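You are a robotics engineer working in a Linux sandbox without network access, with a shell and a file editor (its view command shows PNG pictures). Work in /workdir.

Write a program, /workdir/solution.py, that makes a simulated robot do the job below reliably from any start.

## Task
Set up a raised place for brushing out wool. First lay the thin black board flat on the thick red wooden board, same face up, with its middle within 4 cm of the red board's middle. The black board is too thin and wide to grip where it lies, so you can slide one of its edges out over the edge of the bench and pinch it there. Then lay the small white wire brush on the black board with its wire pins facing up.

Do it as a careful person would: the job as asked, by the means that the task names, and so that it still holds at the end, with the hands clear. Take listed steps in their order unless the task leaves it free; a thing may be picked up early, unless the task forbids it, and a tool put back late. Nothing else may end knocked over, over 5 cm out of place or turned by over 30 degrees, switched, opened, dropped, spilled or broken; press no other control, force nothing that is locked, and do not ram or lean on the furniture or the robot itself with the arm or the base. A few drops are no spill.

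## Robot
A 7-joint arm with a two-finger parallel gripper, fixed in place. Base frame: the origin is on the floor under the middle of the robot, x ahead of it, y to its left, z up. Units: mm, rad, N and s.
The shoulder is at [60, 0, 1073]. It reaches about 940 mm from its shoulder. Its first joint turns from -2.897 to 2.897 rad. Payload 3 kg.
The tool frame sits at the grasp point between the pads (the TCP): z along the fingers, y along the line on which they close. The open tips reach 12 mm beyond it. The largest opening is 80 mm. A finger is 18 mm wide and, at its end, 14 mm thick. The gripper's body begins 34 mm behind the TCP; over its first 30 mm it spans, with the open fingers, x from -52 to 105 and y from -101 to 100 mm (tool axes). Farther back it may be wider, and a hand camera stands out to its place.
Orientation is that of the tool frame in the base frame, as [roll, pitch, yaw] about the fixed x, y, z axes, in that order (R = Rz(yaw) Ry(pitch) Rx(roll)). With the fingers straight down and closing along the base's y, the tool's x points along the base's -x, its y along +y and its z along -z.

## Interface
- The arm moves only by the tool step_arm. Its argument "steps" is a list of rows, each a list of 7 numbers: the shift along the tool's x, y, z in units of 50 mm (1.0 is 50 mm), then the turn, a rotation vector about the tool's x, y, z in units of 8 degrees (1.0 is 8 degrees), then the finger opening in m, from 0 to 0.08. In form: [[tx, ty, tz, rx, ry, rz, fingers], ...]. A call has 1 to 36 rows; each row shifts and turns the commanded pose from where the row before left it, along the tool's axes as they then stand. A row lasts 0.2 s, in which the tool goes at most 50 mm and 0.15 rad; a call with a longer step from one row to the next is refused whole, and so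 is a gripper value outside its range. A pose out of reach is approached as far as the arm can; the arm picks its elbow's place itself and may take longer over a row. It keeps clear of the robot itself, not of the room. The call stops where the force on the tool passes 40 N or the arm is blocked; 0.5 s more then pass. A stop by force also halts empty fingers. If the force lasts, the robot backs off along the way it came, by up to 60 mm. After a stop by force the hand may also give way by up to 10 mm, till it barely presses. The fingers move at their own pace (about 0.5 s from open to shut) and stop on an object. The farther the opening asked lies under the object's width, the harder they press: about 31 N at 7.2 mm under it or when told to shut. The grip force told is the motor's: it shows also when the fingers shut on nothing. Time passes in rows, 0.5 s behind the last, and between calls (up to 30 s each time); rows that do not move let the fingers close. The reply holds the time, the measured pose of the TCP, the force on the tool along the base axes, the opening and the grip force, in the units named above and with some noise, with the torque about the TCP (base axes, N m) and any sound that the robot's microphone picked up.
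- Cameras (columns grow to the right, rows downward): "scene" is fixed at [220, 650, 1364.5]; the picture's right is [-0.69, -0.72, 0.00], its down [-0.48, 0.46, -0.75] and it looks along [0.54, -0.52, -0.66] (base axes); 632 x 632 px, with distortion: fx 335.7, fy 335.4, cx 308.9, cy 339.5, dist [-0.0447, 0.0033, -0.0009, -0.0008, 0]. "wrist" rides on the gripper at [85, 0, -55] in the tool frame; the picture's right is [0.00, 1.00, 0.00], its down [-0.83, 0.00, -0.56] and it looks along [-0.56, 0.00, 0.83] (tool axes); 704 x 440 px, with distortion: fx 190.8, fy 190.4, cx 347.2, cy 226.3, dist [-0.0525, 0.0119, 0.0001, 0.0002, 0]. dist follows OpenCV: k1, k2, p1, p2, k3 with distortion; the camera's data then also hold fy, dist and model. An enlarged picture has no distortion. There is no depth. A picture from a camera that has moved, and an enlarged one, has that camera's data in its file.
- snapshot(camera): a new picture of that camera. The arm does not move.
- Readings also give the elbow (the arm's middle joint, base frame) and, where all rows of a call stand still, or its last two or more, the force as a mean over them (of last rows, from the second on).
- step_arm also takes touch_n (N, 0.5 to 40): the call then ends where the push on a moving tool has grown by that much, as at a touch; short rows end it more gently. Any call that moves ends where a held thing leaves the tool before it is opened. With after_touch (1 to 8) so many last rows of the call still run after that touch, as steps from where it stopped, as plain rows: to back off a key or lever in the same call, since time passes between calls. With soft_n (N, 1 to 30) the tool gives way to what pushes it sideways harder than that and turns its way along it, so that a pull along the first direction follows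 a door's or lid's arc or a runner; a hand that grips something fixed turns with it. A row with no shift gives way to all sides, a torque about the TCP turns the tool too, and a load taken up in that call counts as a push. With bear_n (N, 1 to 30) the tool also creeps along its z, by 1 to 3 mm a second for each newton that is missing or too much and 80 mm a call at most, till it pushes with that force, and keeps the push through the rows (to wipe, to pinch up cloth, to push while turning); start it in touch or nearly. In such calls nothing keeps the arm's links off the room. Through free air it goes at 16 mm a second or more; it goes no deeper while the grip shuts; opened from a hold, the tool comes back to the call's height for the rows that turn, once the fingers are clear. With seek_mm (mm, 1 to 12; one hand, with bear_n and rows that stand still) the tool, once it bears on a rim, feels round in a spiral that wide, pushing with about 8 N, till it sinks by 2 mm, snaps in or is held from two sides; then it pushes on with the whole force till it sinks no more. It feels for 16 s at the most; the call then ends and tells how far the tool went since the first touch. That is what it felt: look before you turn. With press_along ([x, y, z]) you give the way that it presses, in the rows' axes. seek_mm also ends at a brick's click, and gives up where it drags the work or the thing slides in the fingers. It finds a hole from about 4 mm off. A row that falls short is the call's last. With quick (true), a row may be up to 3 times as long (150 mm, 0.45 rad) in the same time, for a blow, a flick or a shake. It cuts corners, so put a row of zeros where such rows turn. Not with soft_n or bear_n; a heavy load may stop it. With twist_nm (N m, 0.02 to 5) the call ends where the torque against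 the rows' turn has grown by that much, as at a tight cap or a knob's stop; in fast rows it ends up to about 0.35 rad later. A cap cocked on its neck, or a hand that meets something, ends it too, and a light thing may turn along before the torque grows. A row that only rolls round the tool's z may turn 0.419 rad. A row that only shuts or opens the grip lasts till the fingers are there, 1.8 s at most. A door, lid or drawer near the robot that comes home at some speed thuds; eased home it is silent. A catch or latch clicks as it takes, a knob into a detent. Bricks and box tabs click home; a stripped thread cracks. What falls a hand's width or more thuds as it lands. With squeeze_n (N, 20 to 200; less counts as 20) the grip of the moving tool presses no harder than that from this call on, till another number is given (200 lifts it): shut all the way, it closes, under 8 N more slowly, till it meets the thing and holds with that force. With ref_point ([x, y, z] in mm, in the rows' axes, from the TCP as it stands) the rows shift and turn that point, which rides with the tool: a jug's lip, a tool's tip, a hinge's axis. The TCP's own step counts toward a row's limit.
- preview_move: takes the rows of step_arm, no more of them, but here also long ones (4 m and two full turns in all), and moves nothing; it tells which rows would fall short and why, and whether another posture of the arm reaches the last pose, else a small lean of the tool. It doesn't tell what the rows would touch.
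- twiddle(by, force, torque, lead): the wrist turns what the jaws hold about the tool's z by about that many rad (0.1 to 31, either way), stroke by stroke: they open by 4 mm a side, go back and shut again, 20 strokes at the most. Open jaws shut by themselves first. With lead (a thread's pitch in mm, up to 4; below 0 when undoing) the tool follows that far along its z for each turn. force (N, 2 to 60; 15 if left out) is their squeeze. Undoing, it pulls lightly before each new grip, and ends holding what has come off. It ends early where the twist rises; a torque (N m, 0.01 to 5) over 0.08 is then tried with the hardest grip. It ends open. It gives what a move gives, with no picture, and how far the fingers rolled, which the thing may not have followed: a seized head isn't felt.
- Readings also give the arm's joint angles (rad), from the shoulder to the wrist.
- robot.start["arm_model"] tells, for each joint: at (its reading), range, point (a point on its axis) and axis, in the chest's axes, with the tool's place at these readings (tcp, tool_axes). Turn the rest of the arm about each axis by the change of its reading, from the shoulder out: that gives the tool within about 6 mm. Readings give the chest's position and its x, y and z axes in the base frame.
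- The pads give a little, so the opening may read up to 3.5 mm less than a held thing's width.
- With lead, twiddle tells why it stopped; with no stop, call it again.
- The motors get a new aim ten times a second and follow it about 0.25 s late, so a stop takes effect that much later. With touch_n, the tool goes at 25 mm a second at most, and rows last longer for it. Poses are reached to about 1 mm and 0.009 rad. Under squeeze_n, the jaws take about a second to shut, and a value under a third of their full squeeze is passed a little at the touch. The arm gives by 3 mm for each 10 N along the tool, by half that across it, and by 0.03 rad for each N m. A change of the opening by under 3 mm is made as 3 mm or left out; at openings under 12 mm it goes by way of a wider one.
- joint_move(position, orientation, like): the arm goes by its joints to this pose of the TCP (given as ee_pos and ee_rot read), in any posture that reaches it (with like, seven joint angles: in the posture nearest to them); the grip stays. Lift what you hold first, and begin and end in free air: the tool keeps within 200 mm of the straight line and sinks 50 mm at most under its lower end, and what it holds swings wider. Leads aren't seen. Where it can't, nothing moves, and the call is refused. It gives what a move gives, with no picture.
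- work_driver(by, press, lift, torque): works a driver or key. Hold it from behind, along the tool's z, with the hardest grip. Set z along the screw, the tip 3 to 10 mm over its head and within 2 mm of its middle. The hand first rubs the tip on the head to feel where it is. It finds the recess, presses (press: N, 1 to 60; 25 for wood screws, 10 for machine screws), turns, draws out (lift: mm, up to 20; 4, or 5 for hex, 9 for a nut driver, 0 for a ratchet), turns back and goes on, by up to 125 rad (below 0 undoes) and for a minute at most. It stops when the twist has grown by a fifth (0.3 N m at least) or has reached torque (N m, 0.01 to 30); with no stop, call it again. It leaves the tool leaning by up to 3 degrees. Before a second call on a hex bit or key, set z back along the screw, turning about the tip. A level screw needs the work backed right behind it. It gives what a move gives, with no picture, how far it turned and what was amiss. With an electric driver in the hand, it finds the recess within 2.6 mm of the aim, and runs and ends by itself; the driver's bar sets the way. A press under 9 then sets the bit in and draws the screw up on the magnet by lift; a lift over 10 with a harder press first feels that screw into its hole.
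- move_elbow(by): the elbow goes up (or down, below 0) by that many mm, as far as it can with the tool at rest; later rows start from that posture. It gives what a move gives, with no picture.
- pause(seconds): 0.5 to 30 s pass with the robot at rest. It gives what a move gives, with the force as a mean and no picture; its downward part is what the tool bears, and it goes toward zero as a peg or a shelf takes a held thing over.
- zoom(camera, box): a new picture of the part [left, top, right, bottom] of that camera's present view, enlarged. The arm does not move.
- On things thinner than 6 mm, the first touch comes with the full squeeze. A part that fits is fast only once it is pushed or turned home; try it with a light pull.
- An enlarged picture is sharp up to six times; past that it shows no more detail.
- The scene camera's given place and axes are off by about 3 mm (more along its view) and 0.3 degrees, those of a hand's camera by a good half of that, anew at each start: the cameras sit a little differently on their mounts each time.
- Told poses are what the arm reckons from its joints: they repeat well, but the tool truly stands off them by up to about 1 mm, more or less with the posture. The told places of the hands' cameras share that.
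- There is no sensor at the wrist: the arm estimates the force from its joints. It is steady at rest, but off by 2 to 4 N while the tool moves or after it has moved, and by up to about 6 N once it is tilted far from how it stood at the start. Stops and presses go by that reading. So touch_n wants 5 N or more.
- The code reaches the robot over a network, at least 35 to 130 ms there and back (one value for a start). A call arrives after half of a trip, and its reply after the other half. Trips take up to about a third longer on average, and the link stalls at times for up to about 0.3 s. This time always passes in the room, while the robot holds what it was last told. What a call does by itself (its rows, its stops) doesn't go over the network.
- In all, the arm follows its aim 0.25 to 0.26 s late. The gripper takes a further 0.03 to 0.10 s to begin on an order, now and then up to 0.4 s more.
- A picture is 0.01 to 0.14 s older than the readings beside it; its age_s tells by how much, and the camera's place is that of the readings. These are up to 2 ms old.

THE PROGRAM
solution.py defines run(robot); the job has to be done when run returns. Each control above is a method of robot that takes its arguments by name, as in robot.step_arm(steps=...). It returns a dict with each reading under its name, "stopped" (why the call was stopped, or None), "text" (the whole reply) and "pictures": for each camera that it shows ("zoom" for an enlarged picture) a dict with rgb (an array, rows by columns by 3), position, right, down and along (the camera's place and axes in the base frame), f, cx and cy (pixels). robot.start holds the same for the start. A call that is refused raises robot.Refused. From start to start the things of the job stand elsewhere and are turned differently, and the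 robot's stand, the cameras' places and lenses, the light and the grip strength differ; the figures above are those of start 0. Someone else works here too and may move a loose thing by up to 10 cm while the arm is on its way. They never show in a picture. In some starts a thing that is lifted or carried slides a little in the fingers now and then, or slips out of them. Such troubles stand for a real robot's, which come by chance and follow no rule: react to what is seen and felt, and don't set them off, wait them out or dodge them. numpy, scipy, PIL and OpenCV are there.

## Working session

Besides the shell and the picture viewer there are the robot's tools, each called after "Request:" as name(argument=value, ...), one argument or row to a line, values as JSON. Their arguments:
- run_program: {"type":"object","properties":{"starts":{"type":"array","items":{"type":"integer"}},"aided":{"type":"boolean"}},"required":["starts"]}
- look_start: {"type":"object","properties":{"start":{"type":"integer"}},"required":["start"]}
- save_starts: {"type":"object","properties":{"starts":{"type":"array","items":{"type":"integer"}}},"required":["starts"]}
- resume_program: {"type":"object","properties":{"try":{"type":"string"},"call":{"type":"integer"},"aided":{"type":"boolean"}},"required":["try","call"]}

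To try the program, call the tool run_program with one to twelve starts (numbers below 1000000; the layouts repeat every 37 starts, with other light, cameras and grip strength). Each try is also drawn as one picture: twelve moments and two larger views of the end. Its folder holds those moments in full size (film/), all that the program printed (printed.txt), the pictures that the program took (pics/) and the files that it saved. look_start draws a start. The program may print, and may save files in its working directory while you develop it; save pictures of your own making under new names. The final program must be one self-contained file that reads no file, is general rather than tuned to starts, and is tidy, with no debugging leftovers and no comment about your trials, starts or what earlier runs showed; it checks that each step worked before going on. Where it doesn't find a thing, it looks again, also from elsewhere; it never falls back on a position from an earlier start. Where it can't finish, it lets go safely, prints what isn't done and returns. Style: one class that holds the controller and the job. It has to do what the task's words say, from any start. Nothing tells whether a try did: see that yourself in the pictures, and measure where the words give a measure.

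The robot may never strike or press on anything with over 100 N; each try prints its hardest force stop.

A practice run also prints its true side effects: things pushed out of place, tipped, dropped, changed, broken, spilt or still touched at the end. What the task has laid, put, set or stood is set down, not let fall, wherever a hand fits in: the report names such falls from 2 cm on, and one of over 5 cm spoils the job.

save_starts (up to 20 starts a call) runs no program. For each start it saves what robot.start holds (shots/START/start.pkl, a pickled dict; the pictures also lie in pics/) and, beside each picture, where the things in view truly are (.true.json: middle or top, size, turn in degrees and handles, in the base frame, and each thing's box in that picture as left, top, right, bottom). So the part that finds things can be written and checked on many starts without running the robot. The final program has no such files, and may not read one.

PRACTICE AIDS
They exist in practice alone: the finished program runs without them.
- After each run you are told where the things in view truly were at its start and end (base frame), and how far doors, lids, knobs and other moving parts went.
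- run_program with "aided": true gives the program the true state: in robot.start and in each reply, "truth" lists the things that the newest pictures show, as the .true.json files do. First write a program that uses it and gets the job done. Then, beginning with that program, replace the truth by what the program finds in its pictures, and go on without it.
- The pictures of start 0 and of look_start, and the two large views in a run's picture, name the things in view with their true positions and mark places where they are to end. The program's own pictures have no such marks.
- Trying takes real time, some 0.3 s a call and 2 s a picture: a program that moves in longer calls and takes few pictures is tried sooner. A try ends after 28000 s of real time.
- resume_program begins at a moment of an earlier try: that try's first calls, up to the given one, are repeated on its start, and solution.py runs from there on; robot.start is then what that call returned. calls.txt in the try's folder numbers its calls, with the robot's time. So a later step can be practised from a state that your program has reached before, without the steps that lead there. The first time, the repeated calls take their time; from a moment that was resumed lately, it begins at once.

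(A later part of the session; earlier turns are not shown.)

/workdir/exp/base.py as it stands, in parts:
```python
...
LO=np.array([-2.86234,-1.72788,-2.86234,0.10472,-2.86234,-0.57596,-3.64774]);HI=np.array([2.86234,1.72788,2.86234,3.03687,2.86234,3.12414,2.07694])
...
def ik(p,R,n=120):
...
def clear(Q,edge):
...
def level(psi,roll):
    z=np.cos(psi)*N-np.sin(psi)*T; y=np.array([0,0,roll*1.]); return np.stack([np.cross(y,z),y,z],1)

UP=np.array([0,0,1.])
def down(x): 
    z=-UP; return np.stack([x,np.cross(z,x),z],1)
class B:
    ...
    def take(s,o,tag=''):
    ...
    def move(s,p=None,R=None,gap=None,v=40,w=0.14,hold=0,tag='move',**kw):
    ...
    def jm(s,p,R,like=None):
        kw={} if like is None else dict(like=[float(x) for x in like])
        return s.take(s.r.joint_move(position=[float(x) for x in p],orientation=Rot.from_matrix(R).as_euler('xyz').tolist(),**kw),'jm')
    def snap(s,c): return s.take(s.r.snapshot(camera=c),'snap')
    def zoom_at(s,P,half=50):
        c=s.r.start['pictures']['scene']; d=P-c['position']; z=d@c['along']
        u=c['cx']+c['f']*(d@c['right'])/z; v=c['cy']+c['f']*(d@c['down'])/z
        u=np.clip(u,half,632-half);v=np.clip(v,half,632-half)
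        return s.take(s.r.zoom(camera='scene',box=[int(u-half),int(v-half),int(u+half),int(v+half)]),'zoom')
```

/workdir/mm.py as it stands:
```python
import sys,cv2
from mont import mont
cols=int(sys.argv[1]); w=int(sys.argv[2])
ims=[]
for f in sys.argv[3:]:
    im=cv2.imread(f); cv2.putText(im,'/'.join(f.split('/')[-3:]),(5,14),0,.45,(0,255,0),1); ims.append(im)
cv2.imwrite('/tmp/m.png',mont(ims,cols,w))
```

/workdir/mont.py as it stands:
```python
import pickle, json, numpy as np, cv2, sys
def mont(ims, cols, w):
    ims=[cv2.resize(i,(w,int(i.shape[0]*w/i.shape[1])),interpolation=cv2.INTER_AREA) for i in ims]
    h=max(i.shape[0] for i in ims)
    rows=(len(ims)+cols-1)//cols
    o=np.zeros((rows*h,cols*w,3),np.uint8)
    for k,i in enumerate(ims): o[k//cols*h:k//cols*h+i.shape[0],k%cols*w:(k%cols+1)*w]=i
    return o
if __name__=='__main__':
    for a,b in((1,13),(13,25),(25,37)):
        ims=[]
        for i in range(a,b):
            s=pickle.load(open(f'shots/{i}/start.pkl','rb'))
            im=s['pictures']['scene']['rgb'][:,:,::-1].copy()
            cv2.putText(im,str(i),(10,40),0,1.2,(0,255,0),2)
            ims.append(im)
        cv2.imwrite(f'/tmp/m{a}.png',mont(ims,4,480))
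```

View /tmp/m.png

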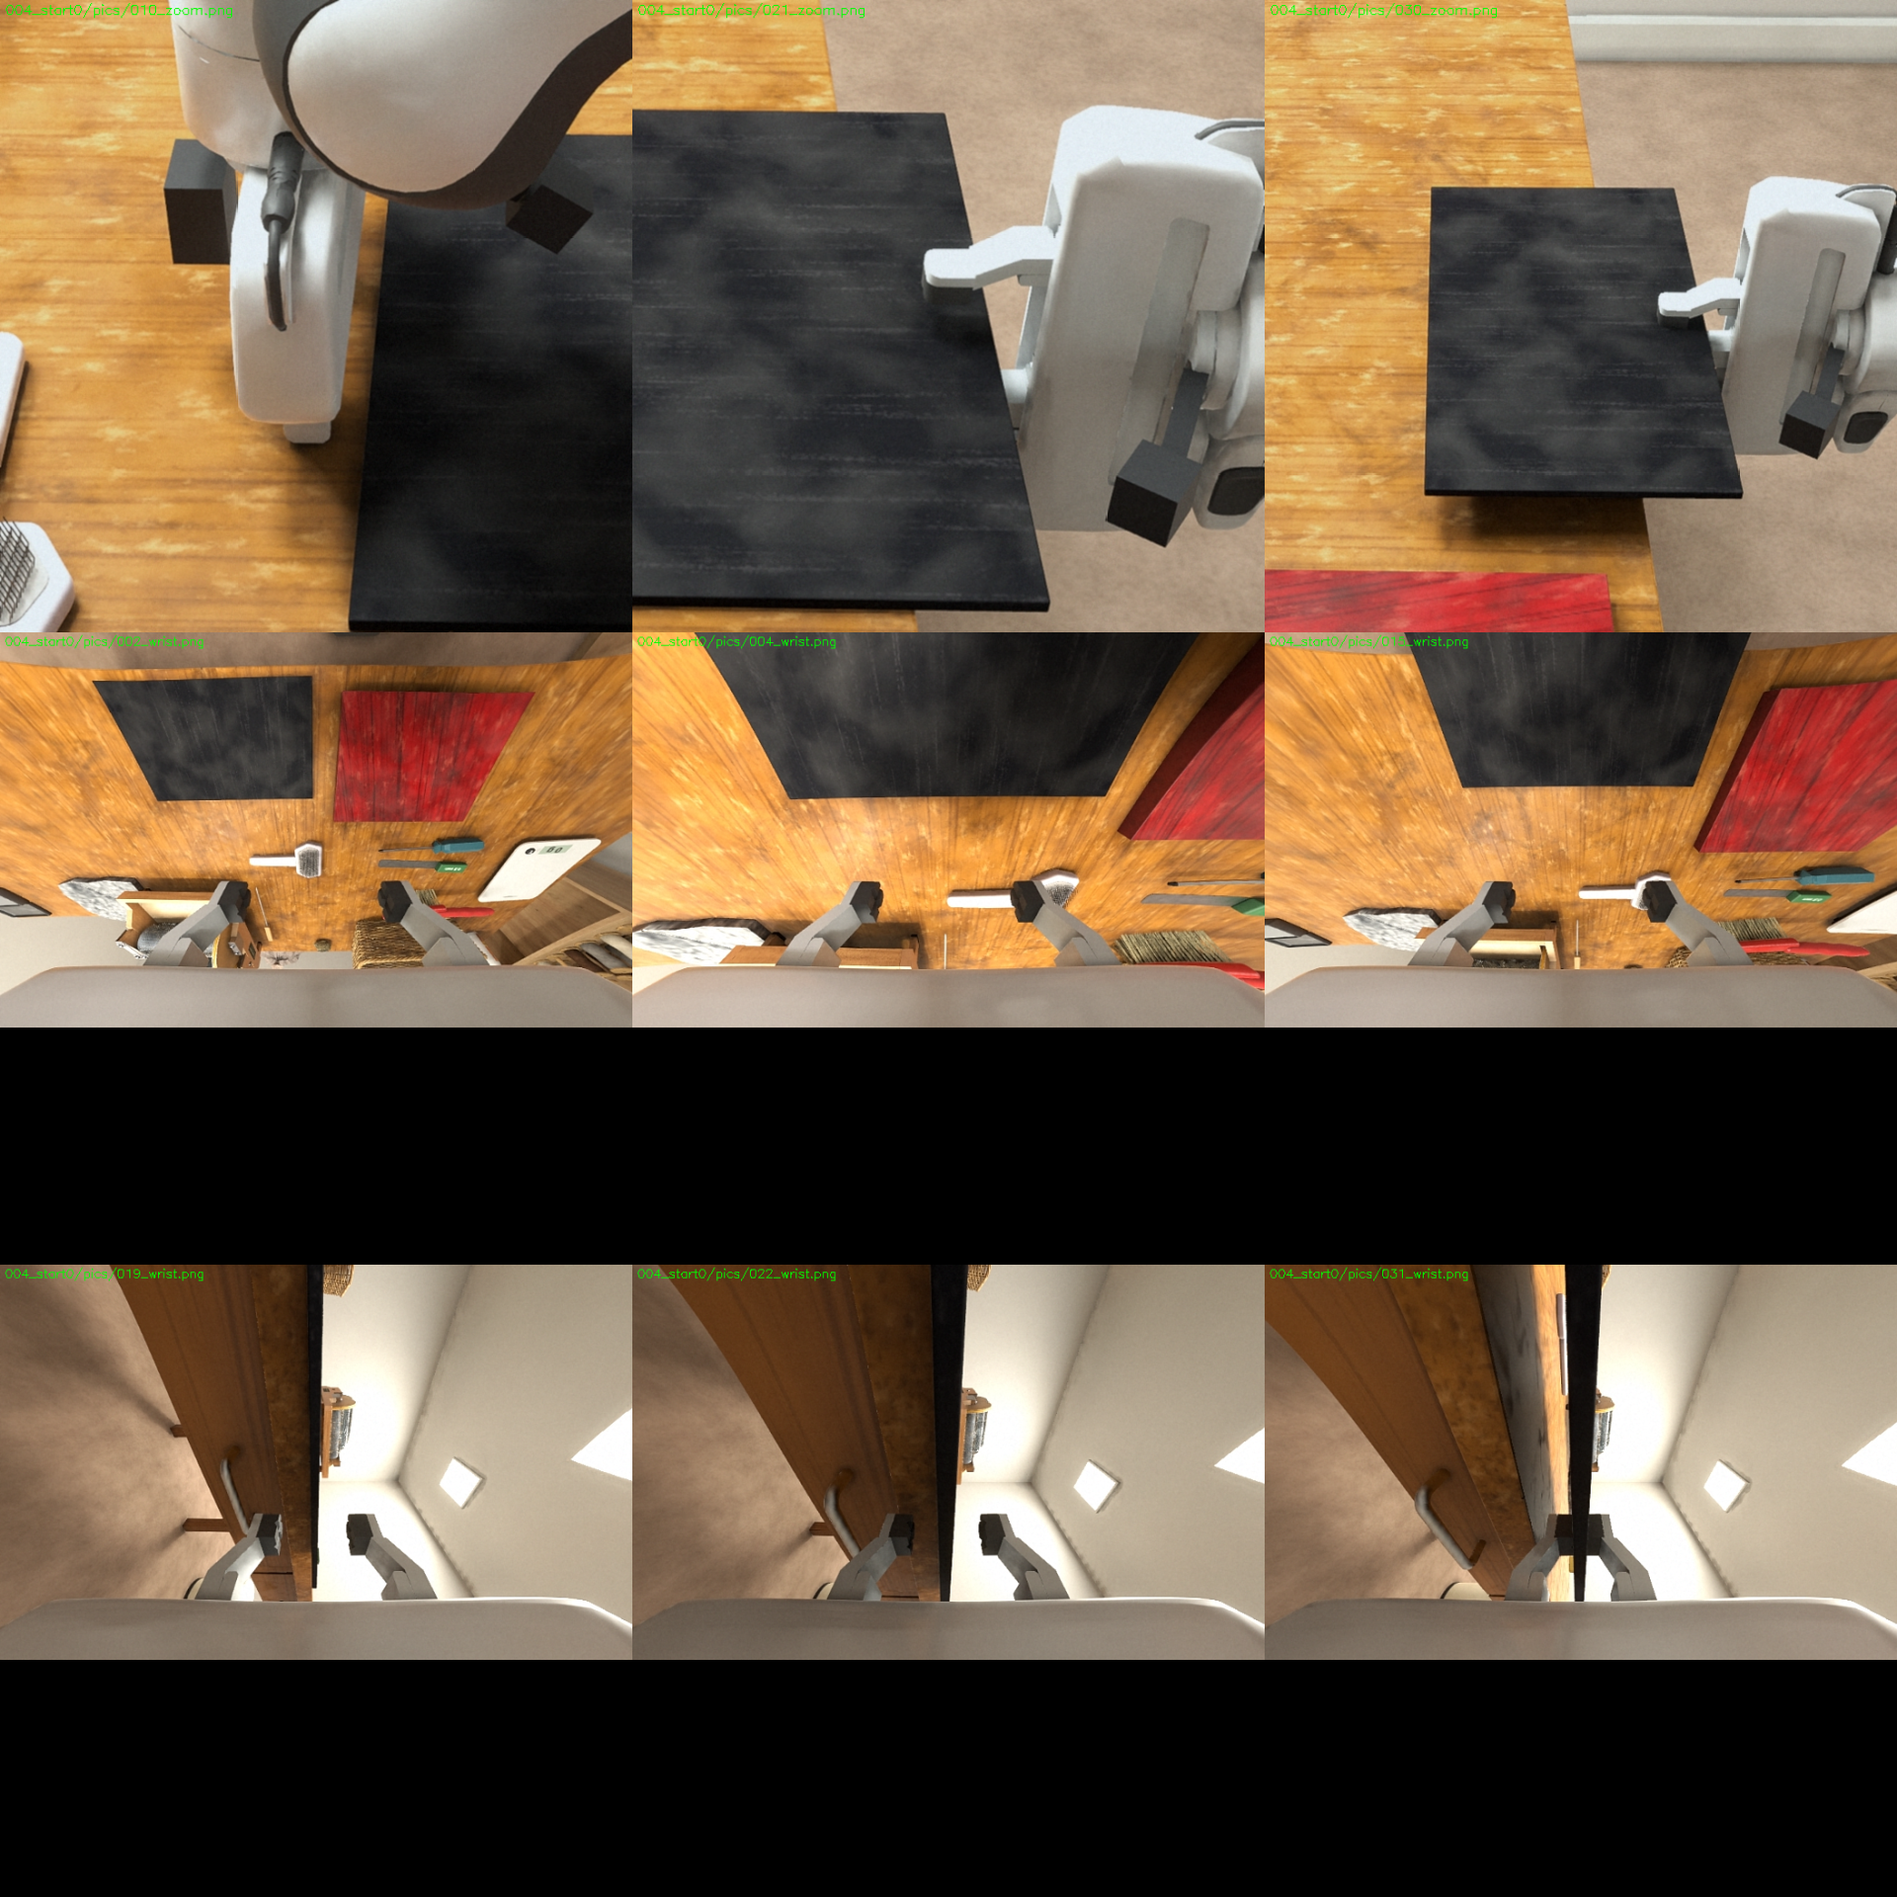

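```bash
cd /workdir && cat > exp/e2.py <<'E'
def run(robot):
    b=B(robot)
    bl=np.array(b.tr['black sorting board']['centre']); edge=bl@N-100; tb=bl@T
    P=lambda t,n,z: T*t+N*n+UP*z
    o=b.move(P(tb-150,edge+150,1050),down(-N))
    b.snap('wrist')
    br=np.array(b.tr['wire slicker brush']['centre'])
    b.move(P(br@T,br@N+20,900))
    b.snap('wrist')
    b.move(P(br@T,br@N-100,850))
    b.take(robot.zoom(camera='wrist',box=[200,230,500,380]))
    b.move(b.p+UP*50)
    b.snap('wrist')
    bl=np.array(b.tr['black sorting board']['centre']); tb=bl@T
    b.move(P(tb,bl@N+110,900))
    b.move(P(tb,bl@N+110,814))
    b.move(P(tb,edge+187.5+9-60,814),v=10)
    b.move(b.p+N*5+UP*150)
    b.snap('wrist'); print(b.tr['black sorting board'])
    bl=np.array(b.tr['black sorting board']['centre'])
    R=level(np.radians(40),1); near=bl@N-87.5
    g=P(bl@T+150-16,near+16,803)
    Q=ik(g,R); c=np.minimum(clear(Q,edge).min(-1),np.minimum(Q-LO,HI-Q).min(-1)*200)
    good=Q[c>c.max()-10]; like=good[np.argmin(np.abs(good-b.q).sum(1))]; print(like,c.max())
    o=b.jm(g-R[:,2]*60+UP*100,R,like)
    b.move(g-R[:,2]*60,R,gap=0.04)
    b.move(g,R,v=10)
    b.take(robot.pause(seconds=1),'pause')
    b.move(gap=0,hold=3)
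    b.take(robot.pause(seconds=1),'pause')
    b.move(b.p+UP*45,v=5)
    b.take(robot.pause(seconds=1),'pause')
    b.zoom_at(b.p+N*60,80); b.snap('wrist'); print(b.tr['black sorting board'])
    b.move(b.p-T*220,v=15)
    b.take(robot.pause(seconds=5),'pause')
    b.snap('wrist'); print(b.tr['black sorting board'])
E
cat exp/base.py exp/e2.py > solution.py
```

```text
(no output)
```

Request:
run_program(
  starts=[6],
  aided=true,
)

```text
start 6: the program ran to its end; ended at 35 s after 26 calls; force stops 0; side effects: black board is still touched; picture: runs/005_start6/film.png
truly, at the start (base frame, mm): black sorting board middle [488.0, 134.0, 803.0], turned -45.0 degrees; red wooden board middle [283.0, 382.0, 809.0], turned 45.0 degrees; wire slicker brush middle [598.0, 364.0, 812.0], turned 45.0 degrees
truly, at the end (base frame, mm): black sorting board middle [287.0, 247.0, 848.0], turned -45.0 degrees; red wooden board middle [283.0, 382.0, 809.0], turned 45.0 degrees; wire slicker brush middle [564.0, 456.0, 812.0], turned 45.0 degrees; card drawer middle [594.0, 156.0, 695.0], slid to 0.0 (shut 0.0, open 300.0); tool drawer middle [241.0, 509.0, 695.0], slid to 0.0 (shut 0.0, open 300.0)
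truly, parts that move: pulley side front block screw turns from 0 (shut) to 360 (open) degrees: -0 at the start, -0 to -0 on the way, -0 at the end; small drum turns from 0 (shut) to 360 (open) degrees: 0 at the start, 0 to 0 on the way, 0 at the end; pulley side bearing block slides from -2 (shut) to 4 (open) mm: 0.1 at the start, 0.1 to 0.1 on the way, 0.1 at the end; large drum turns from 0 (shut) to 360 (open) degrees: 0 at the start, 0 to 0 on the way, 0 at the end; front cap screw turns from 0 (shut) to 360 (open) degrees: -0 at the start, -0 to -0 on the way, -0 at the end; card drawer slides from 0 (shut) to 300 (open) mm: 0 at the start, 0 to 0 on the way, 0 at the end; tool drawer slides from 0 (shut) to 300 (open) mm: 0 at the start, 0 to 0 on the way, 0 at the end
tnz [249.892 476.307 813.8  ] F [1.6, 0.6, -0.4] M [-0.11, 0.04, 0.03] gap 80.0 0.2 q [ 0.414  0.314 -0.066  2.454  0.047  0.372 -0.48 ] None []
move t 12.1 tnz [250.033 480.974 963.5  ] F [1.3, -0.1, -1.3] M [-0.03, -0.08, -0.03] gap 80.0 0.1 q [ 0.417 -0.031 -0.073  2.412 -0.009  0.763 -0.435] None []
snap taken
{'name': 'black sorting board', 'centre': [445.0, 92.0, 803.0], 'size': [300.0, 175.0, 6.0], 'yaw': -45.0, 'tilt': 0, 'foot_top_z': [800.0, 806.0]}
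[-0.533  0.797 -0.051  2.068  1.113  1.729 -1.339] 59.73761301862342
jm t 14.5 tnz [421.789 262.407 903.3  ] F [-0.6, -1.1, 0.5] M [-0.11, -0.59, -0.32] gap 80.0 0.1 q [-0.511  0.597 -0.204  2.086  1.068  1.915 -1.23 ] None []
move t 15.7 tnz [422.921 261.983 803.1  ] F [-0.5, -1.9, 2.2] M [-0.32, -0.66, -0.27] gap 40.0 0.0 q [-0.511  0.857 -0.19   1.948  1.082  1.866 -1.337] None []
move t 17.6 tnz [382.828 308.157 802.8  ] F [0.3, -2.3, 1.1] M [-0.23, -0.81, -0.26] gap 40.0 0.0 q [-0.447  0.801 -0.138  2.068  1.152  1.775 -1.354] None []
pause t 19.2 tnz [383.04  307.804 802.7  ] F [0.3, -2.3, 1.0] M [-0.25, -0.8, -0.25] gap 40.0 0.0 q [-0.447  0.801 -0.138  2.066  1.152  1.775 -1.354] None []
move t 20.7 tnz [383.04  307.804 803.   ] F [0.6, -2.6, 3.2] M [-0.18, -0.89, -0.24] gap 5.8 37.0 q [-0.447  0.801 -0.136  2.066  1.152  1.777 -1.358] None []
pause t 22.3 tnz [383.04  307.804 803.   ] F [0.7, -2.6, 3.3] M [-0.15, -0.86, -0.23] gap 5.8 37.5 q [-0.447  0.801 -0.136  2.066  1.152  1.777 -1.358] None []
move t 24.6 tnz [382.333 308.511 847.7  ] F [0.6, -2.1, -2.0] M [-0.37, -0.83, -0.12] gap 5.8 36.7 q [-0.421  0.679 -0.168  2.136  1.154  1.805 -1.314] None []
pause t 26.2 tnz [382.828 308.157 847.5  ] F [0.4, -2.3, -1.6] M [-0.46, -0.87, -0.18] gap 5.8 37.2 q [-0.422  0.681 -0.168  2.136  1.154  1.805 -1.316] None []
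zoom 3.80 times; it has an f, cx and cy of its own
snap taken
{'name': 'black sorting board', 'centre': [445.0, 92.0, 846.0], 'size': [300.0, 175.0, 6.0], 'yaw': -45.0, 'tilt': 1, 'foot_top_z': [841.0, 850.0]}
move t 29.8 tnz [161.927 306.46  848.9  ] F [0.3, -2.0, -0.4] M [-0.53, -0.87, -0.23] gap 5.8 37.3 q [-0.302  0.442 -0.073  2.737  1.283  1.59  -1.614] None []
pause t 35.4 tnz [162.14  306.389 849.4  ] F [0.2, -1.8, -0.7] M [-0.57, -0.85, -0.21] gap 5.8 37.2 q [-0.302  0.44  -0.073  2.737  1.283  1.59  -1.613] None []
snap taken
{'name': 'black sorting board', 'centre': [287.0, 247.0, 848.0], 'size': [300.0, 175.0, 6.0], 'yaw': -45.0, 'tilt': 0, 'foot_top_z': [844.0, 852.0]}
```

```bash
cd /workdir && P=runs/005_start6/pics; ls $P | grep png | tr '\n' ' '; head -14 runs/005_start6/printed.txt | cut -c1-130; python3 mm.py 2 704 $(ls $P/*.png | sed -n 3,6p)
```

```text
000_scene.png 000_wrist.png 002_wrist.png 004_wrist.png 007_zoom.png 009_wrist.png 015_wrist.png 026_zoom.png 027_wrist.png 032_wrist.png  t 0.0 tnz [ 152.735  509.965 1089.8  ] F [0.0, 0.0, 0.0] M [0.0, 0.0, 0.0] gap 80.0 0.0 q [ 0.545 -0.215  0.009  2.262  0.002  1.
 t 0.0 tnz [ 152.735  509.965 1089.8  ] F [0.0, 0.0, 0.0] M [0.0, 0.0, 0.0] gap 80.0 0.0 q [ 0.545 -0.215  0.009  2.262  0.002  1.
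move t 1.8 tnz [  99.49  489.53 1049.9 ] F [-0.5, -0.5, -0.1] M [-0.11, -0.17, -0.01] gap 80.0 0.2 q [ 0.656 -0.264  0.003  2.417 
snap taken
move t 3.9 tnz [166.806 701.238 900.   ] F [-0.3, 0.5, -0.1] M [-0.12, -0.16, 0.01] gap 80.0 0.1 q [ 0.602  0.565 -0.003  1.717 -0
snap taken
move t 5.3 tnz [165.109 579.615 850.1  ] F [0.4, 0.2, 0.4] M [-0.1, 0.08, -0.01] gap 80.0 0.1 q [ 0.597  0.363 -0.035  2.222  0.02
 2.23 times; it has an f, cx and cy of its own
move t 6.3 tnz [165.675 579.615 900.2  ] F [0.1, -0.1, -1.7] M [-0.12, -0.03, -0.13] gap 80.0 0.2 q [ 0.595  0.258 -0.035  2.215  
snap taken
move t 7.5 tnz [250.033 549.563 899.3  ] F [-0.1, 1.1, 0.0] M [-0.22, -0.01, -0.04] gap 80.0 0.0 q [ 0.476  0.253 -0.079  2.227  0
move t 8.6 tnz [250.316 549.846 813.6  ] F [0.3, 0.0, 0.2] M [-0.1, 0.06, -0.04] gap 80.0 0.1 q [ 0.459  0.443 -0.058  2.217  0.04
move t 10.8 tnz [249.892 476.307 813.8  ] F [1.6, 0.6, -0.4] M [-0.11, 0.04, 0.03] gap 80.0 0.2 q [ 0.414  0.314 -0.066  2.454  0.
move t 12.1 tnz [250.033 480.974 963.5  ] F [1.3, -0.1, -1.3] M [-0.03, -0.08, -0.03] gap 80.0 0.1 q [ 0.417 -0.031 -0.073  2.412 
```

View /tmp/m.png

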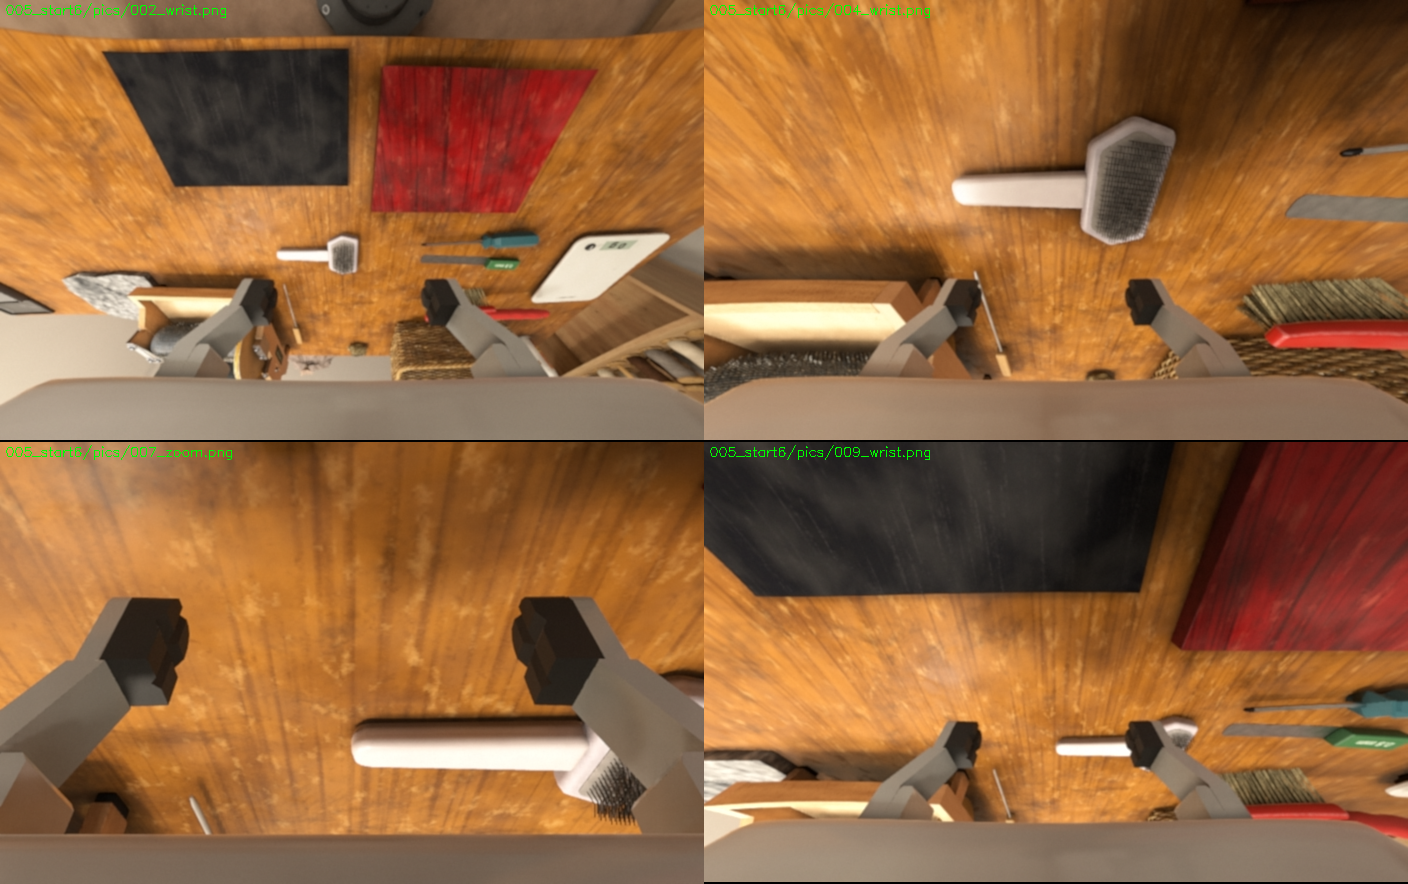

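```bash
cd /workdir && cat > exp/e3.py <<'E'
import io,contextlib
def run(robot):
  with contextlib.redirect_stdout(io.StringIO()):
    b=B(robot)
    bl=np.array(b.tr['black sorting board']['centre']); edge=bl@N-100; tb=bl@T
    P=lambda t,n,z: T*t+N*n+UP*z
    b.move(P(tb-150,edge+150,1050),down(-N),v=49)
    b.move(P(tb,edge+150,850),v=49)
    b.move(P(tb,edge+50,830),v=49)
    b.move(P(tb-320,edge+130,850),v=49)
    b.move(P(tb-85,edge+340,850),v=49)
    b.move(P(tb-150,edge+150,1050),v=49)
E
cat exp/base.py exp/e3.py > solution.py
cat > truth.py <<'E'
E
```

```text
(no output)
```

Request:
run_program(
  starts=[0,1,2,3,4,5,7,8,9,10,11,12],
  aided=true,
)

```text
start 0: the program ran to its end; ended at 13 s after 6 calls; force stops 0; side effects: none; picture: runs/006_start0/film.png
truly, at the start (base frame, mm): black sorting board middle [665.0, 170.0, 803.0], turned -45.0 degrees; red wooden board middle [459.0, 417.0, 809.0], turned 45.0 degrees; wire slicker brush middle [774.0, 400.0, 812.0], turned 45.0 degrees
truly, at the end (base frame, mm): black sorting board middle [665.0, 170.0, 803.0], turned -45.0 degrees; red wooden board middle [459.0, 417.0, 809.0], turned 45.0 degrees; wire slicker brush middle [774.0, 400.0, 812.0], turned 45.0 degrees; cross-tip screwdriver middle [515.0, 600.0, 813.0], turned -41.0 degrees
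truly, parts that move: card drawer slides from 0 (shut) to 300 (open) mm: 0 at the start, 0 to 0 on the way, 0 at the end; tool drawer slides from 0 (shut) to 300 (open) mm: 0 at the start, 0 to 0 on the way, 0 at the end; wool scale tare button slides from 0 (shut) to 2 (open) mm: -0 at the start, -0 to -0 on the way, -0 at the end; pulley side front block screw turns from 0 (shut) to 360 (open) degrees: -0 at the start, -0 to -0 on the way, -0 at the end; small drum turns from 0 (shut) to 360 (open) degrees: 0 at the start, 0 to 0 on the way, 0 at the end; pulley side bearing block slides from -2 (shut) to 4 (open) mm: 0.1 at the start, 0.1 to 0.1 on the way, 0.1 at the end; pulley side rear block screw turns from 0 (shut) to 360 (open) degrees: -0 at the start, -0 to -0 on the way, -0 at the end

start 1: the program ran to its end; ended at 14 s after 6 calls; force stops 0; side effects: none; picture: runs/006_start1/film.png
truly, at the start (base frame, mm): black sorting board middle [559.0, 134.0, 803.0], turned -45.0 degrees; red wooden board middle [354.0, 382.0, 809.0], turned 45.0 degrees; wire slicker brush middle [668.0, 364.0, 812.0], turned 45.0 degrees; cross-tip screwdriver middle [409.0, 565.0, 813.0], turned -41.0 degrees; wool scale tare button middle [247.0, 740.0, 819.0], slid to -0.0 (shut 0.0, open 2.0); thin gap gauge middle [447.0, 617.0, 807.0], turned -48.0 degrees; tool drawer middle [311.0, 509.0, 695.0], slid to 0.0 (shut 0.0, open 300.0)
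truly, at the end (base frame, mm): black sorting board middle [559.0, 134.0, 803.0], turned -45.0 degrees; red wooden board middle [354.0, 382.0, 809.0], turned 45.0 degrees; wire slicker brush middle [677.0, 448.0, 812.0], turned 41.0 degrees; card drawer middle [665.0, 156.0, 695.0], slid to 0.0 (shut 0.0, open 300.0); cross-tip screwdriver middle [409.0, 565.0, 813.0], turned -41.0 degrees
truly, parts that move: wool scale tare button slides from 0 (shut) to 2 (open) mm: -0 at the start, -0 to -0 on the way, -0 at the end; tool drawer slides from 0 (shut) to 300 (open) mm: 0 at the start, 0 to 0 on the way, 0 at the end; card drawer slides from 0 (shut) to 300 (open) mm: 0 at the start, 0 to 0 on the way, 0 at the end; small drum turns from 0 (shut) to 360 (open) degrees: 0 at the start, 0 to 0 on the way, 0 at the end; pulley side bearing block slides from -2 (shut) to 4 (open) mm: 0.1 at the start, 0.1 to 0.1 on the way, 0.1 at the end

start 2: the program ran to its end; ended at 12 s after 6 calls; force stops 0; side effects: none; picture: runs/006_start2/film.png
truly, at the start (base frame, mm): black sorting board middle [594.0, 99.0, 803.0], turned -45.0 degrees; red wooden board middle [389.0, 347.0, 809.0], turned 45.0 degrees; wire slicker brush middle [703.0, 329.0, 812.0], turned 45.0 degrees; cross-tip screwdriver middle [444.0, 530.0, 813.0], turned -41.0 degrees; wool scale tare button middle [282.0, 705.0, 819.0], slid to -0.0 (shut 0.0, open 2.0); thin gap gauge middle [483.0, 582.0, 807.0], turned -48.0 degrees; tool drawer middle [347.0, 474.0, 695.0], slid to 0.0 (shut 0.0, open 300.0); wool scale middle [297.0, 806.0, 809.0], turned -41.0 degrees; hand brush middle [527.0, 711.0, 839.0], turned -39.0 degrees
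truly, at the end (base frame, mm): black sorting board middle [594.0, 99.0, 803.0], turned -45.0 degrees; red wooden board middle [389.0, 347.0, 809.0], turned 45.0 degrees; wire slicker brush middle [703.0, 329.0, 812.0], turned 45.0 degrees; card drawer middle [700.0, 121.0, 695.0], slid to 0.0 (shut 0.0, open 300.0); cross-tip screwdriver middle [444.0, 530.0, 813.0], turned -41.0 degrees
truly, parts that move: wool scale tare button slides from 0 (shut) to 2 (open) mm: -0 at the start, -0 to -0 on the way, -0 at the end; tool drawer slides from 0 (shut) to 300 (open) mm: 0 at the start, 0 to 0 on the way, 0 at the end; card drawer slides from 0 (shut) to 300 (open) mm: 0 at the start, 0 to 0 on the way, 0 at the end; small drum turns from 0 (shut) to 360 (open) degrees: 0 at the start, 0 to 0 on the way, 0 at the end; pulley side bearing block slides from -2 (shut) to 4 (open) mm: 0.1 at the start, 0.1 to 0.1 on the way, 0.1 at the end

start 3: the program ran to its end; ended at 16 s after 6 calls; force stops 0; side effects: none; picture: runs/006_start3/film.png
truly, at the start (base frame, mm): black sorting board middle [665.0, 170.0, 803.0], turned -45.0 degrees; red wooden board middle [459.0, 417.0, 809.0], turned 45.0 degrees; wire slicker brush middle [774.0, 400.0, 812.0], turned 45.0 degrees; cross-tip screwdriver middle [515.0, 600.0, 813.0], turned -41.0 degrees
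truly, at the end (base frame, mm): black sorting board middle [665.0, 170.0, 803.0], turned -45.0 degrees; red wooden board middle [459.0, 417.0, 809.0], turned 45.0 degrees; wire slicker brush middle [832.0, 368.0, 812.0], turned 44.0 degrees; card drawer middle [771.0, 192.0, 695.0], slid to 0.0 (shut 0.0, open 300.0); cross-tip screwdriver middle [515.0, 600.0, 813.0], turned -41.0 degrees
truly, parts that move: card drawer slides from 0 (shut) to 300 (open) mm: 0 at the start, 0 to 0 on the way, 0 at the end; tool drawer slides from 0 (shut) to 300 (open) mm: 0 at the start, 0 to 0 on the way, 0 at the end; wool scale tare button slides from 0 (shut) to 2 (open) mm: -0 at the start, -0 to -0 on the way, -0 at the end; small drum turns from 0 (shut) to 360 (open) degrees: 0 at the start, 0 to 0 on the way, 0 at the end; pulley side bearing block slides from -2 (shut) to 4 (open) mm: 0.1 at the start, 0.1 to 0.1 on the way, 0.1 at the end

start 4: the program ran to its end; ended at 13 s after 6 calls; force stops 0; side effects: none; picture: runs/006_start4/film.png
truly, at the start (base frame, mm): black sorting board middle [665.0, 241.0, 803.0], turned -45.0 degrees; red wooden board middle [459.0, 488.0, 809.0], turned 45.0 degrees; wire slicker brush middle [774.0, 471.0, 812.0], turned 45.0 degrees; tool drawer middle [417.0, 616.0, 695.0], slid to 0.0 (shut 0.0, open 300.0); cross-tip screwdriver middle [515.0, 671.0, 813.0], turned -41.0 degrees; wool scale tare button middle [352.0, 847.0, 819.0], slid to -0.0 (shut 0.0, open 2.0)
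truly, at the end (base frame, mm): black sorting board middle [665.0, 241.0, 803.0], turned -45.0 degrees; red wooden board middle [459.0, 488.0, 809.0], turned 45.0 degrees; wire slicker brush middle [774.0, 471.0, 812.0], turned 45.0 degrees; card drawer middle [771.0, 262.0, 695.0], slid to 0.0 (shut 0.0, open 300.0); cross-tip screwdriver middle [515.0, 671.0, 813.0], turned -41.0 degrees
truly, parts that move: tool drawer slides from 0 (shut) to 300 (open) mm: 0 at the start, 0 to 0 on the way, 0 at the end; wool scale tare button slides from 0 (shut) to 2 (open) mm: -0 at the start, -0 to -0 on the way, -0 at the end; card drawer slides from 0 (shut) to 300 (open) mm: 0 at the start, 0 to 0 on the way, 0 at the end; small drum turns from 0 (shut) to 360 (open) degrees: 0 at the start, 0 to 0 on the way, 0 at the end

start 5: the program ran to its end; ended at 13 s after 6 calls; force stops 0; side effects: none; picture: runs/006_start5/film.png
truly, at the start (base frame, mm): black sorting board middle [629.0, 64.0, 803.0], turned -45.0 degrees; red wooden board middle [424.0, 311.0, 809.0], turned 45.0 degrees; wire slicker brush middle [739.0, 293.0, 812.0], turned 45.0 degrees
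truly, at the end (base frame, mm): black sorting board middle [629.0, 64.0, 803.0], turned -45.0 degrees; red wooden board middle [424.0, 311.0, 809.0], turned 45.0 degrees; wire slicker brush middle [739.0, 293.0, 812.0], turned 45.0 degrees; cross-tip screwdriver middle [480.0, 494.0, 813.0], turned -41.0 degrees
truly, parts that move: card drawer slides from 0 (shut) to 300 (open) mm: 0 at the start, 0 to 0 on the way, 0 at the end; pulley side front cap screw turns from 0 (shut) to 360 (open) degrees: -0 at the start, -0 to -0 on the way, -0 at the end; pulley side rear cap screw turns from 0 (shut) to 360 (open) degrees: -0 at the start, -0 to -0 on the way, -0 at the end; tool drawer slides from 0 (shut) to 300 (open) mm: 0 at the start, 0 to 0 on the way, 0 at the end; wool scale tare button slides from 0 (shut) to 2 (open) mm: -0 at the start, -0 to -0 on the way, -0 at the end; pulley side front block screw turns from 0 (shut) to 360 (open) degrees: -0 at the start, -0 to -0 on the way, -0 at the end; small drum turns from 0 (shut) to 360 (open) degrees: 0 at the start, 0 to 0 on the way, 0 at the end; pulley side bearing block slides from -2 (shut) to 4 (open) mm: 0.1 at the start, 0.1 to 0.1 on the way, 0.1 at the end

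start 7: the program ran to its end; ended at 13 s after 6 calls; force stops 0; side effects: none; picture: runs/006_start7/film.png
truly, at the start (base frame, mm): black sorting board middle [559.0, 205.0, 803.0], turned -45.0 degrees; red wooden board middle [353.0, 453.0, 809.0], turned 45.0 degrees; wire slicker brush middle [668.0, 435.0, 812.0], turned 45.0 degrees
truly, at the end (base frame, mm): black sorting board middle [559.0, 205.0, 803.0], turned -45.0 degrees; red wooden board middle [353.0, 453.0, 809.0], turned 45.0 degrees; wire slicker brush middle [668.0, 435.0, 812.0], turned 45.0 degrees; cross-tip screwdriver middle [409.0, 636.0, 813.0], turned -41.0 degrees
truly, parts that move: card drawer slides from 0 (shut) to 300 (open) mm: 0 at the start, 0 to 0 on the way, 0 at the end; tool drawer slides from 0 (shut) to 300 (open) mm: 0 at the start, 0 to 0 on the way, 0 at the end; wool scale tare button slides from 0 (shut) to 2 (open) mm: -0 at the start, -0 to -0 on the way, -0 at the end; pulley side front block screw turns from 0 (shut) to 360 (open) degrees: -0 at the start, -0 to -0 on the way, -0 at the end; small drum turns from 0 (shut) to 360 (open) degrees: 0 at the start, 0 to 0 on the way, 0 at the end; pulley side bearing block slides from -2 (shut) to 4 (open) mm: 0.1 at the start, 0.1 to 0.1 on the way, 0.1 at the end

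start 8: the program ran to its end; ended at 12 s after 6 calls; force stops 0; side effects: none; picture: runs/006_start8/film.png
truly, at the start (base frame, mm): black sorting board middle [629.0, 134.0, 803.0], turned -45.0 degrees; red wooden board middle [424.0, 382.0, 809.0], turned 45.0 degrees; wire slicker brush middle [739.0, 364.0, 812.0], turned 45.0 degrees; card drawer middle [736.0, 156.0, 695.0], slid to 0.0 (shut 0.0, open 300.0)
truly, at the end (base frame, mm): black sorting board middle [629.0, 134.0, 803.0], turned -45.0 degrees; red wooden board middle [424.0, 382.0, 809.0], turned 45.0 degrees; wire slicker brush middle [739.0, 364.0, 812.0], turned 45.0 degrees; card drawer middle [736.0, 156.0, 695.0], slid to 0.0 (shut 0.0, open 300.0); cross-tip screwdriver middle [480.0, 565.0, 813.0], turned -41.0 degrees
truly, parts that move: card drawer slides from 0 (shut) to 300 (open) mm: 0 at the start, 0 to 0 on the way, 0 at the end; tool drawer slides from 0 (shut) to 300 (open) mm: 0 at the start, 0 to 0 on the way, 0 at the end; small drum turns from 0 (shut) to 360 (open) degrees: 0 at the start, 0 to 0 on the way, 0 at the end; pulley side bearing block slides from -2 (shut) to 4 (open) mm: 0.1 at the start, 0.1 to 0.1 on the way, 0.1 at the end

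start 9: the program ran to its end; ended at 15 s after 6 calls; force stops 0; side effects: none; picture: runs/006_start9/film.png
truly, at the start (base frame, mm): black sorting board middle [665.0, 99.0, 803.0], turned -45.0 degrees; red wooden board middle [459.0, 347.0, 809.0], turned 45.0 degrees; wire slicker brush middle [774.0, 329.0, 812.0], turned 45.0 degrees
truly, at the end (base frame, mm): black sorting board middle [665.0, 99.0, 803.0], turned -45.0 degrees; red wooden board middle [459.0, 347.0, 809.0], turned 45.0 degrees; wire slicker brush middle [774.0, 329.0, 812.0], turned 45.0 degrees; cross-tip screwdriver middle [515.0, 530.0, 813.0], turned -41.0 degrees
truly, parts that move: card drawer slides from 0 (shut) to 300 (open) mm: 0 at the start, 0 to 0 on the way, 0 at the end; tool drawer slides from 0 (shut) to 300 (open) mm: 0 at the start, 0 to 0 on the way, 0 at the end; pulley side front block screw turns from 0 (shut) to 360 (open) degrees: -0 at the start, -0 to -0 on the way, -0 at the end; small drum turns from 0 (shut) to 360 (open) degrees: 0 at the start, 0 to 0 on the way, 0 at the end; pulley side bearing block slides from -2 (shut) to 4 (open) mm: 0.1 at the start, 0.1 to 0.1 on the way, 0.1 at the end

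start 10: the program ran to its end; ended at 13 s after 6 calls; force stops 0; side effects: none; picture: runs/006_start10/film.png
truly, at the start (base frame, mm): black sorting board middle [594.0, 99.0, 803.0], turned -45.0 degrees; red wooden board middle [389.0, 347.0, 809.0], turned 45.0 degrees; wire slicker brush middle [703.0, 329.0, 812.0], turned 45.0 degrees; cross-tip screwdriver middle [444.0, 530.0, 813.0], turned -41.0 degrees
truly, at the end (base frame, mm): black sorting board middle [594.0, 99.0, 803.0], turned -45.0 degrees; red wooden board middle [389.0, 347.0, 809.0], turned 45.0 degrees; wire slicker brush middle [703.0, 329.0, 812.0], turned 45.0 degrees; cross-tip screwdriver middle [444.0, 530.0, 813.0], turned -41.0 degrees
truly, parts that move: wool scale tare button slides from 0 (shut) to 2 (open) mm: -0 at the start, -0 to -0 on the way, -0 at the end; small drum turns from 0 (shut) to 360 (open) degrees: 0 at the start, 0 to 0 on the way, 0 at the end; pulley side bearing block slides from -2 (shut) to 4 (open) mm: 0.1 at the start, 0.1 to 0.1 on the way, 0.1 at the end

start 11: the program ran to its end; ended at 11 s after 6 calls; force stops 0; side effects: none; picture: runs/006_start11/film.png
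truly, at the start (base frame, mm): black sorting board middle [488.0, 134.0, 803.0], turned -45.0 degrees; red wooden board middle [283.0, 382.0, 809.0], turned 45.0 degrees; wire slicker brush middle [598.0, 364.0, 812.0], turned 45.0 degrees; cross-tip screwdriver middle [338.0, 565.0, 813.0], turned -41.0 degrees; thin gap gauge middle [377.0, 617.0, 807.0], turned -48.0 degrees; wool scale tare button middle [176.0, 740.0, 819.0], slid to -0.0 (shut 0.0, open 2.0); tool drawer middle [241.0, 509.0, 695.0], slid to 0.0 (shut 0.0, open 300.0); hand brush middle [421.0, 746.0, 839.0], turned -39.0 degrees; wool scale middle [191.0, 841.0, 809.0], turned -41.0 degrees
truly, at the end (base frame, mm): black sorting board middle [488.0, 134.0, 803.0], turned -45.0 degrees; red wooden board middle [283.0, 382.0, 809.0], turned 45.0 degrees; wire slicker brush middle [654.0, 287.0, 812.0], turned 46.0 degrees; card drawer middle [594.0, 156.0, 695.0], slid to 0.0 (shut 0.0, open 300.0); cross-tip screwdriver middle [338.0, 565.0, 813.0], turned -41.0 degrees
truly, parts that move: wool scale tare button slides from 0 (shut) to 2 (open) mm: -0 at the start, -0 to -0 on the way, -0 at the end; tool drawer slides from 0 (shut) to 300 (open) mm: 0 at the start, 0 to 0 on the way, 0 at the end; card drawer slides from 0 (shut) to 300 (open) mm: 0 at the start, 0 to 0 on the way, 0 at the end; small drum turns from 0 (shut) to 360 (open) degrees: 0 at the start, 0 to 0 on the way, 0 at the end; pulley side bearing block slides from -2 (shut) to 4 (open) mm: 0.1 at the start, 0.1 to 0.1 on the way, 0.1 at the end

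start 12: the program ran to its end; ended at 16 s after 6 calls; force stops 0; side effects: none; picture: runs/006_start12/film.png
truly, at the start (base frame, mm): black sorting board middle [665.0, 170.0, 803.0], turned -45.0 degrees; red wooden board middle [459.0, 417.0, 809.0], turned 45.0 degrees; wire slicker brush middle [774.0, 400.0, 812.0], turned 45.0 degrees
truly, at the end (base frame, mm): black sorting board middle [665.0, 170.0, 803.0], turned -45.0 degrees; red wooden board middle [459.0, 417.0, 809.0], turned 45.0 degrees; wire slicker brush middle [774.0, 400.0, 812.0], turned 45.0 degrees; cross-tip screwdriver middle [515.0, 600.0, 813.0], turned -41.0 degrees
truly, parts that move: card drawer slides from 0 (shut) to 300 (open) mm: 0 at the start, 0 to 0 on the way, 0 at the end; tool drawer slides from 0 (shut) to 300 (open) mm: 0 at the start, 0 to 0 on the way, 0 at the end; wool scale tare button slides from 0 (shut) to 2 (open) mm: -0 at the start, -0 to -0 on the way, -0 at the end; pulley side front block screw turns from 0 (shut) to 360 (open) degrees: -0 at the start, -0 to -0 on the way, -0 at the end; small drum turns from 0 (shut) to 360 (open) degrees: 0 at the start, 0 to 0 on the way, 0 at the end; pulley side bearing block slides from -2 (shut) to 4 (open) mm: 0.1 at the start, 0.1 to 0.1 on the way, 0.1 at the end; pulley side rear block screw turns from 0 (shut) to 360 (open) degrees: -0 at the start, -0 to -0 on the way, -0 at the end
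```

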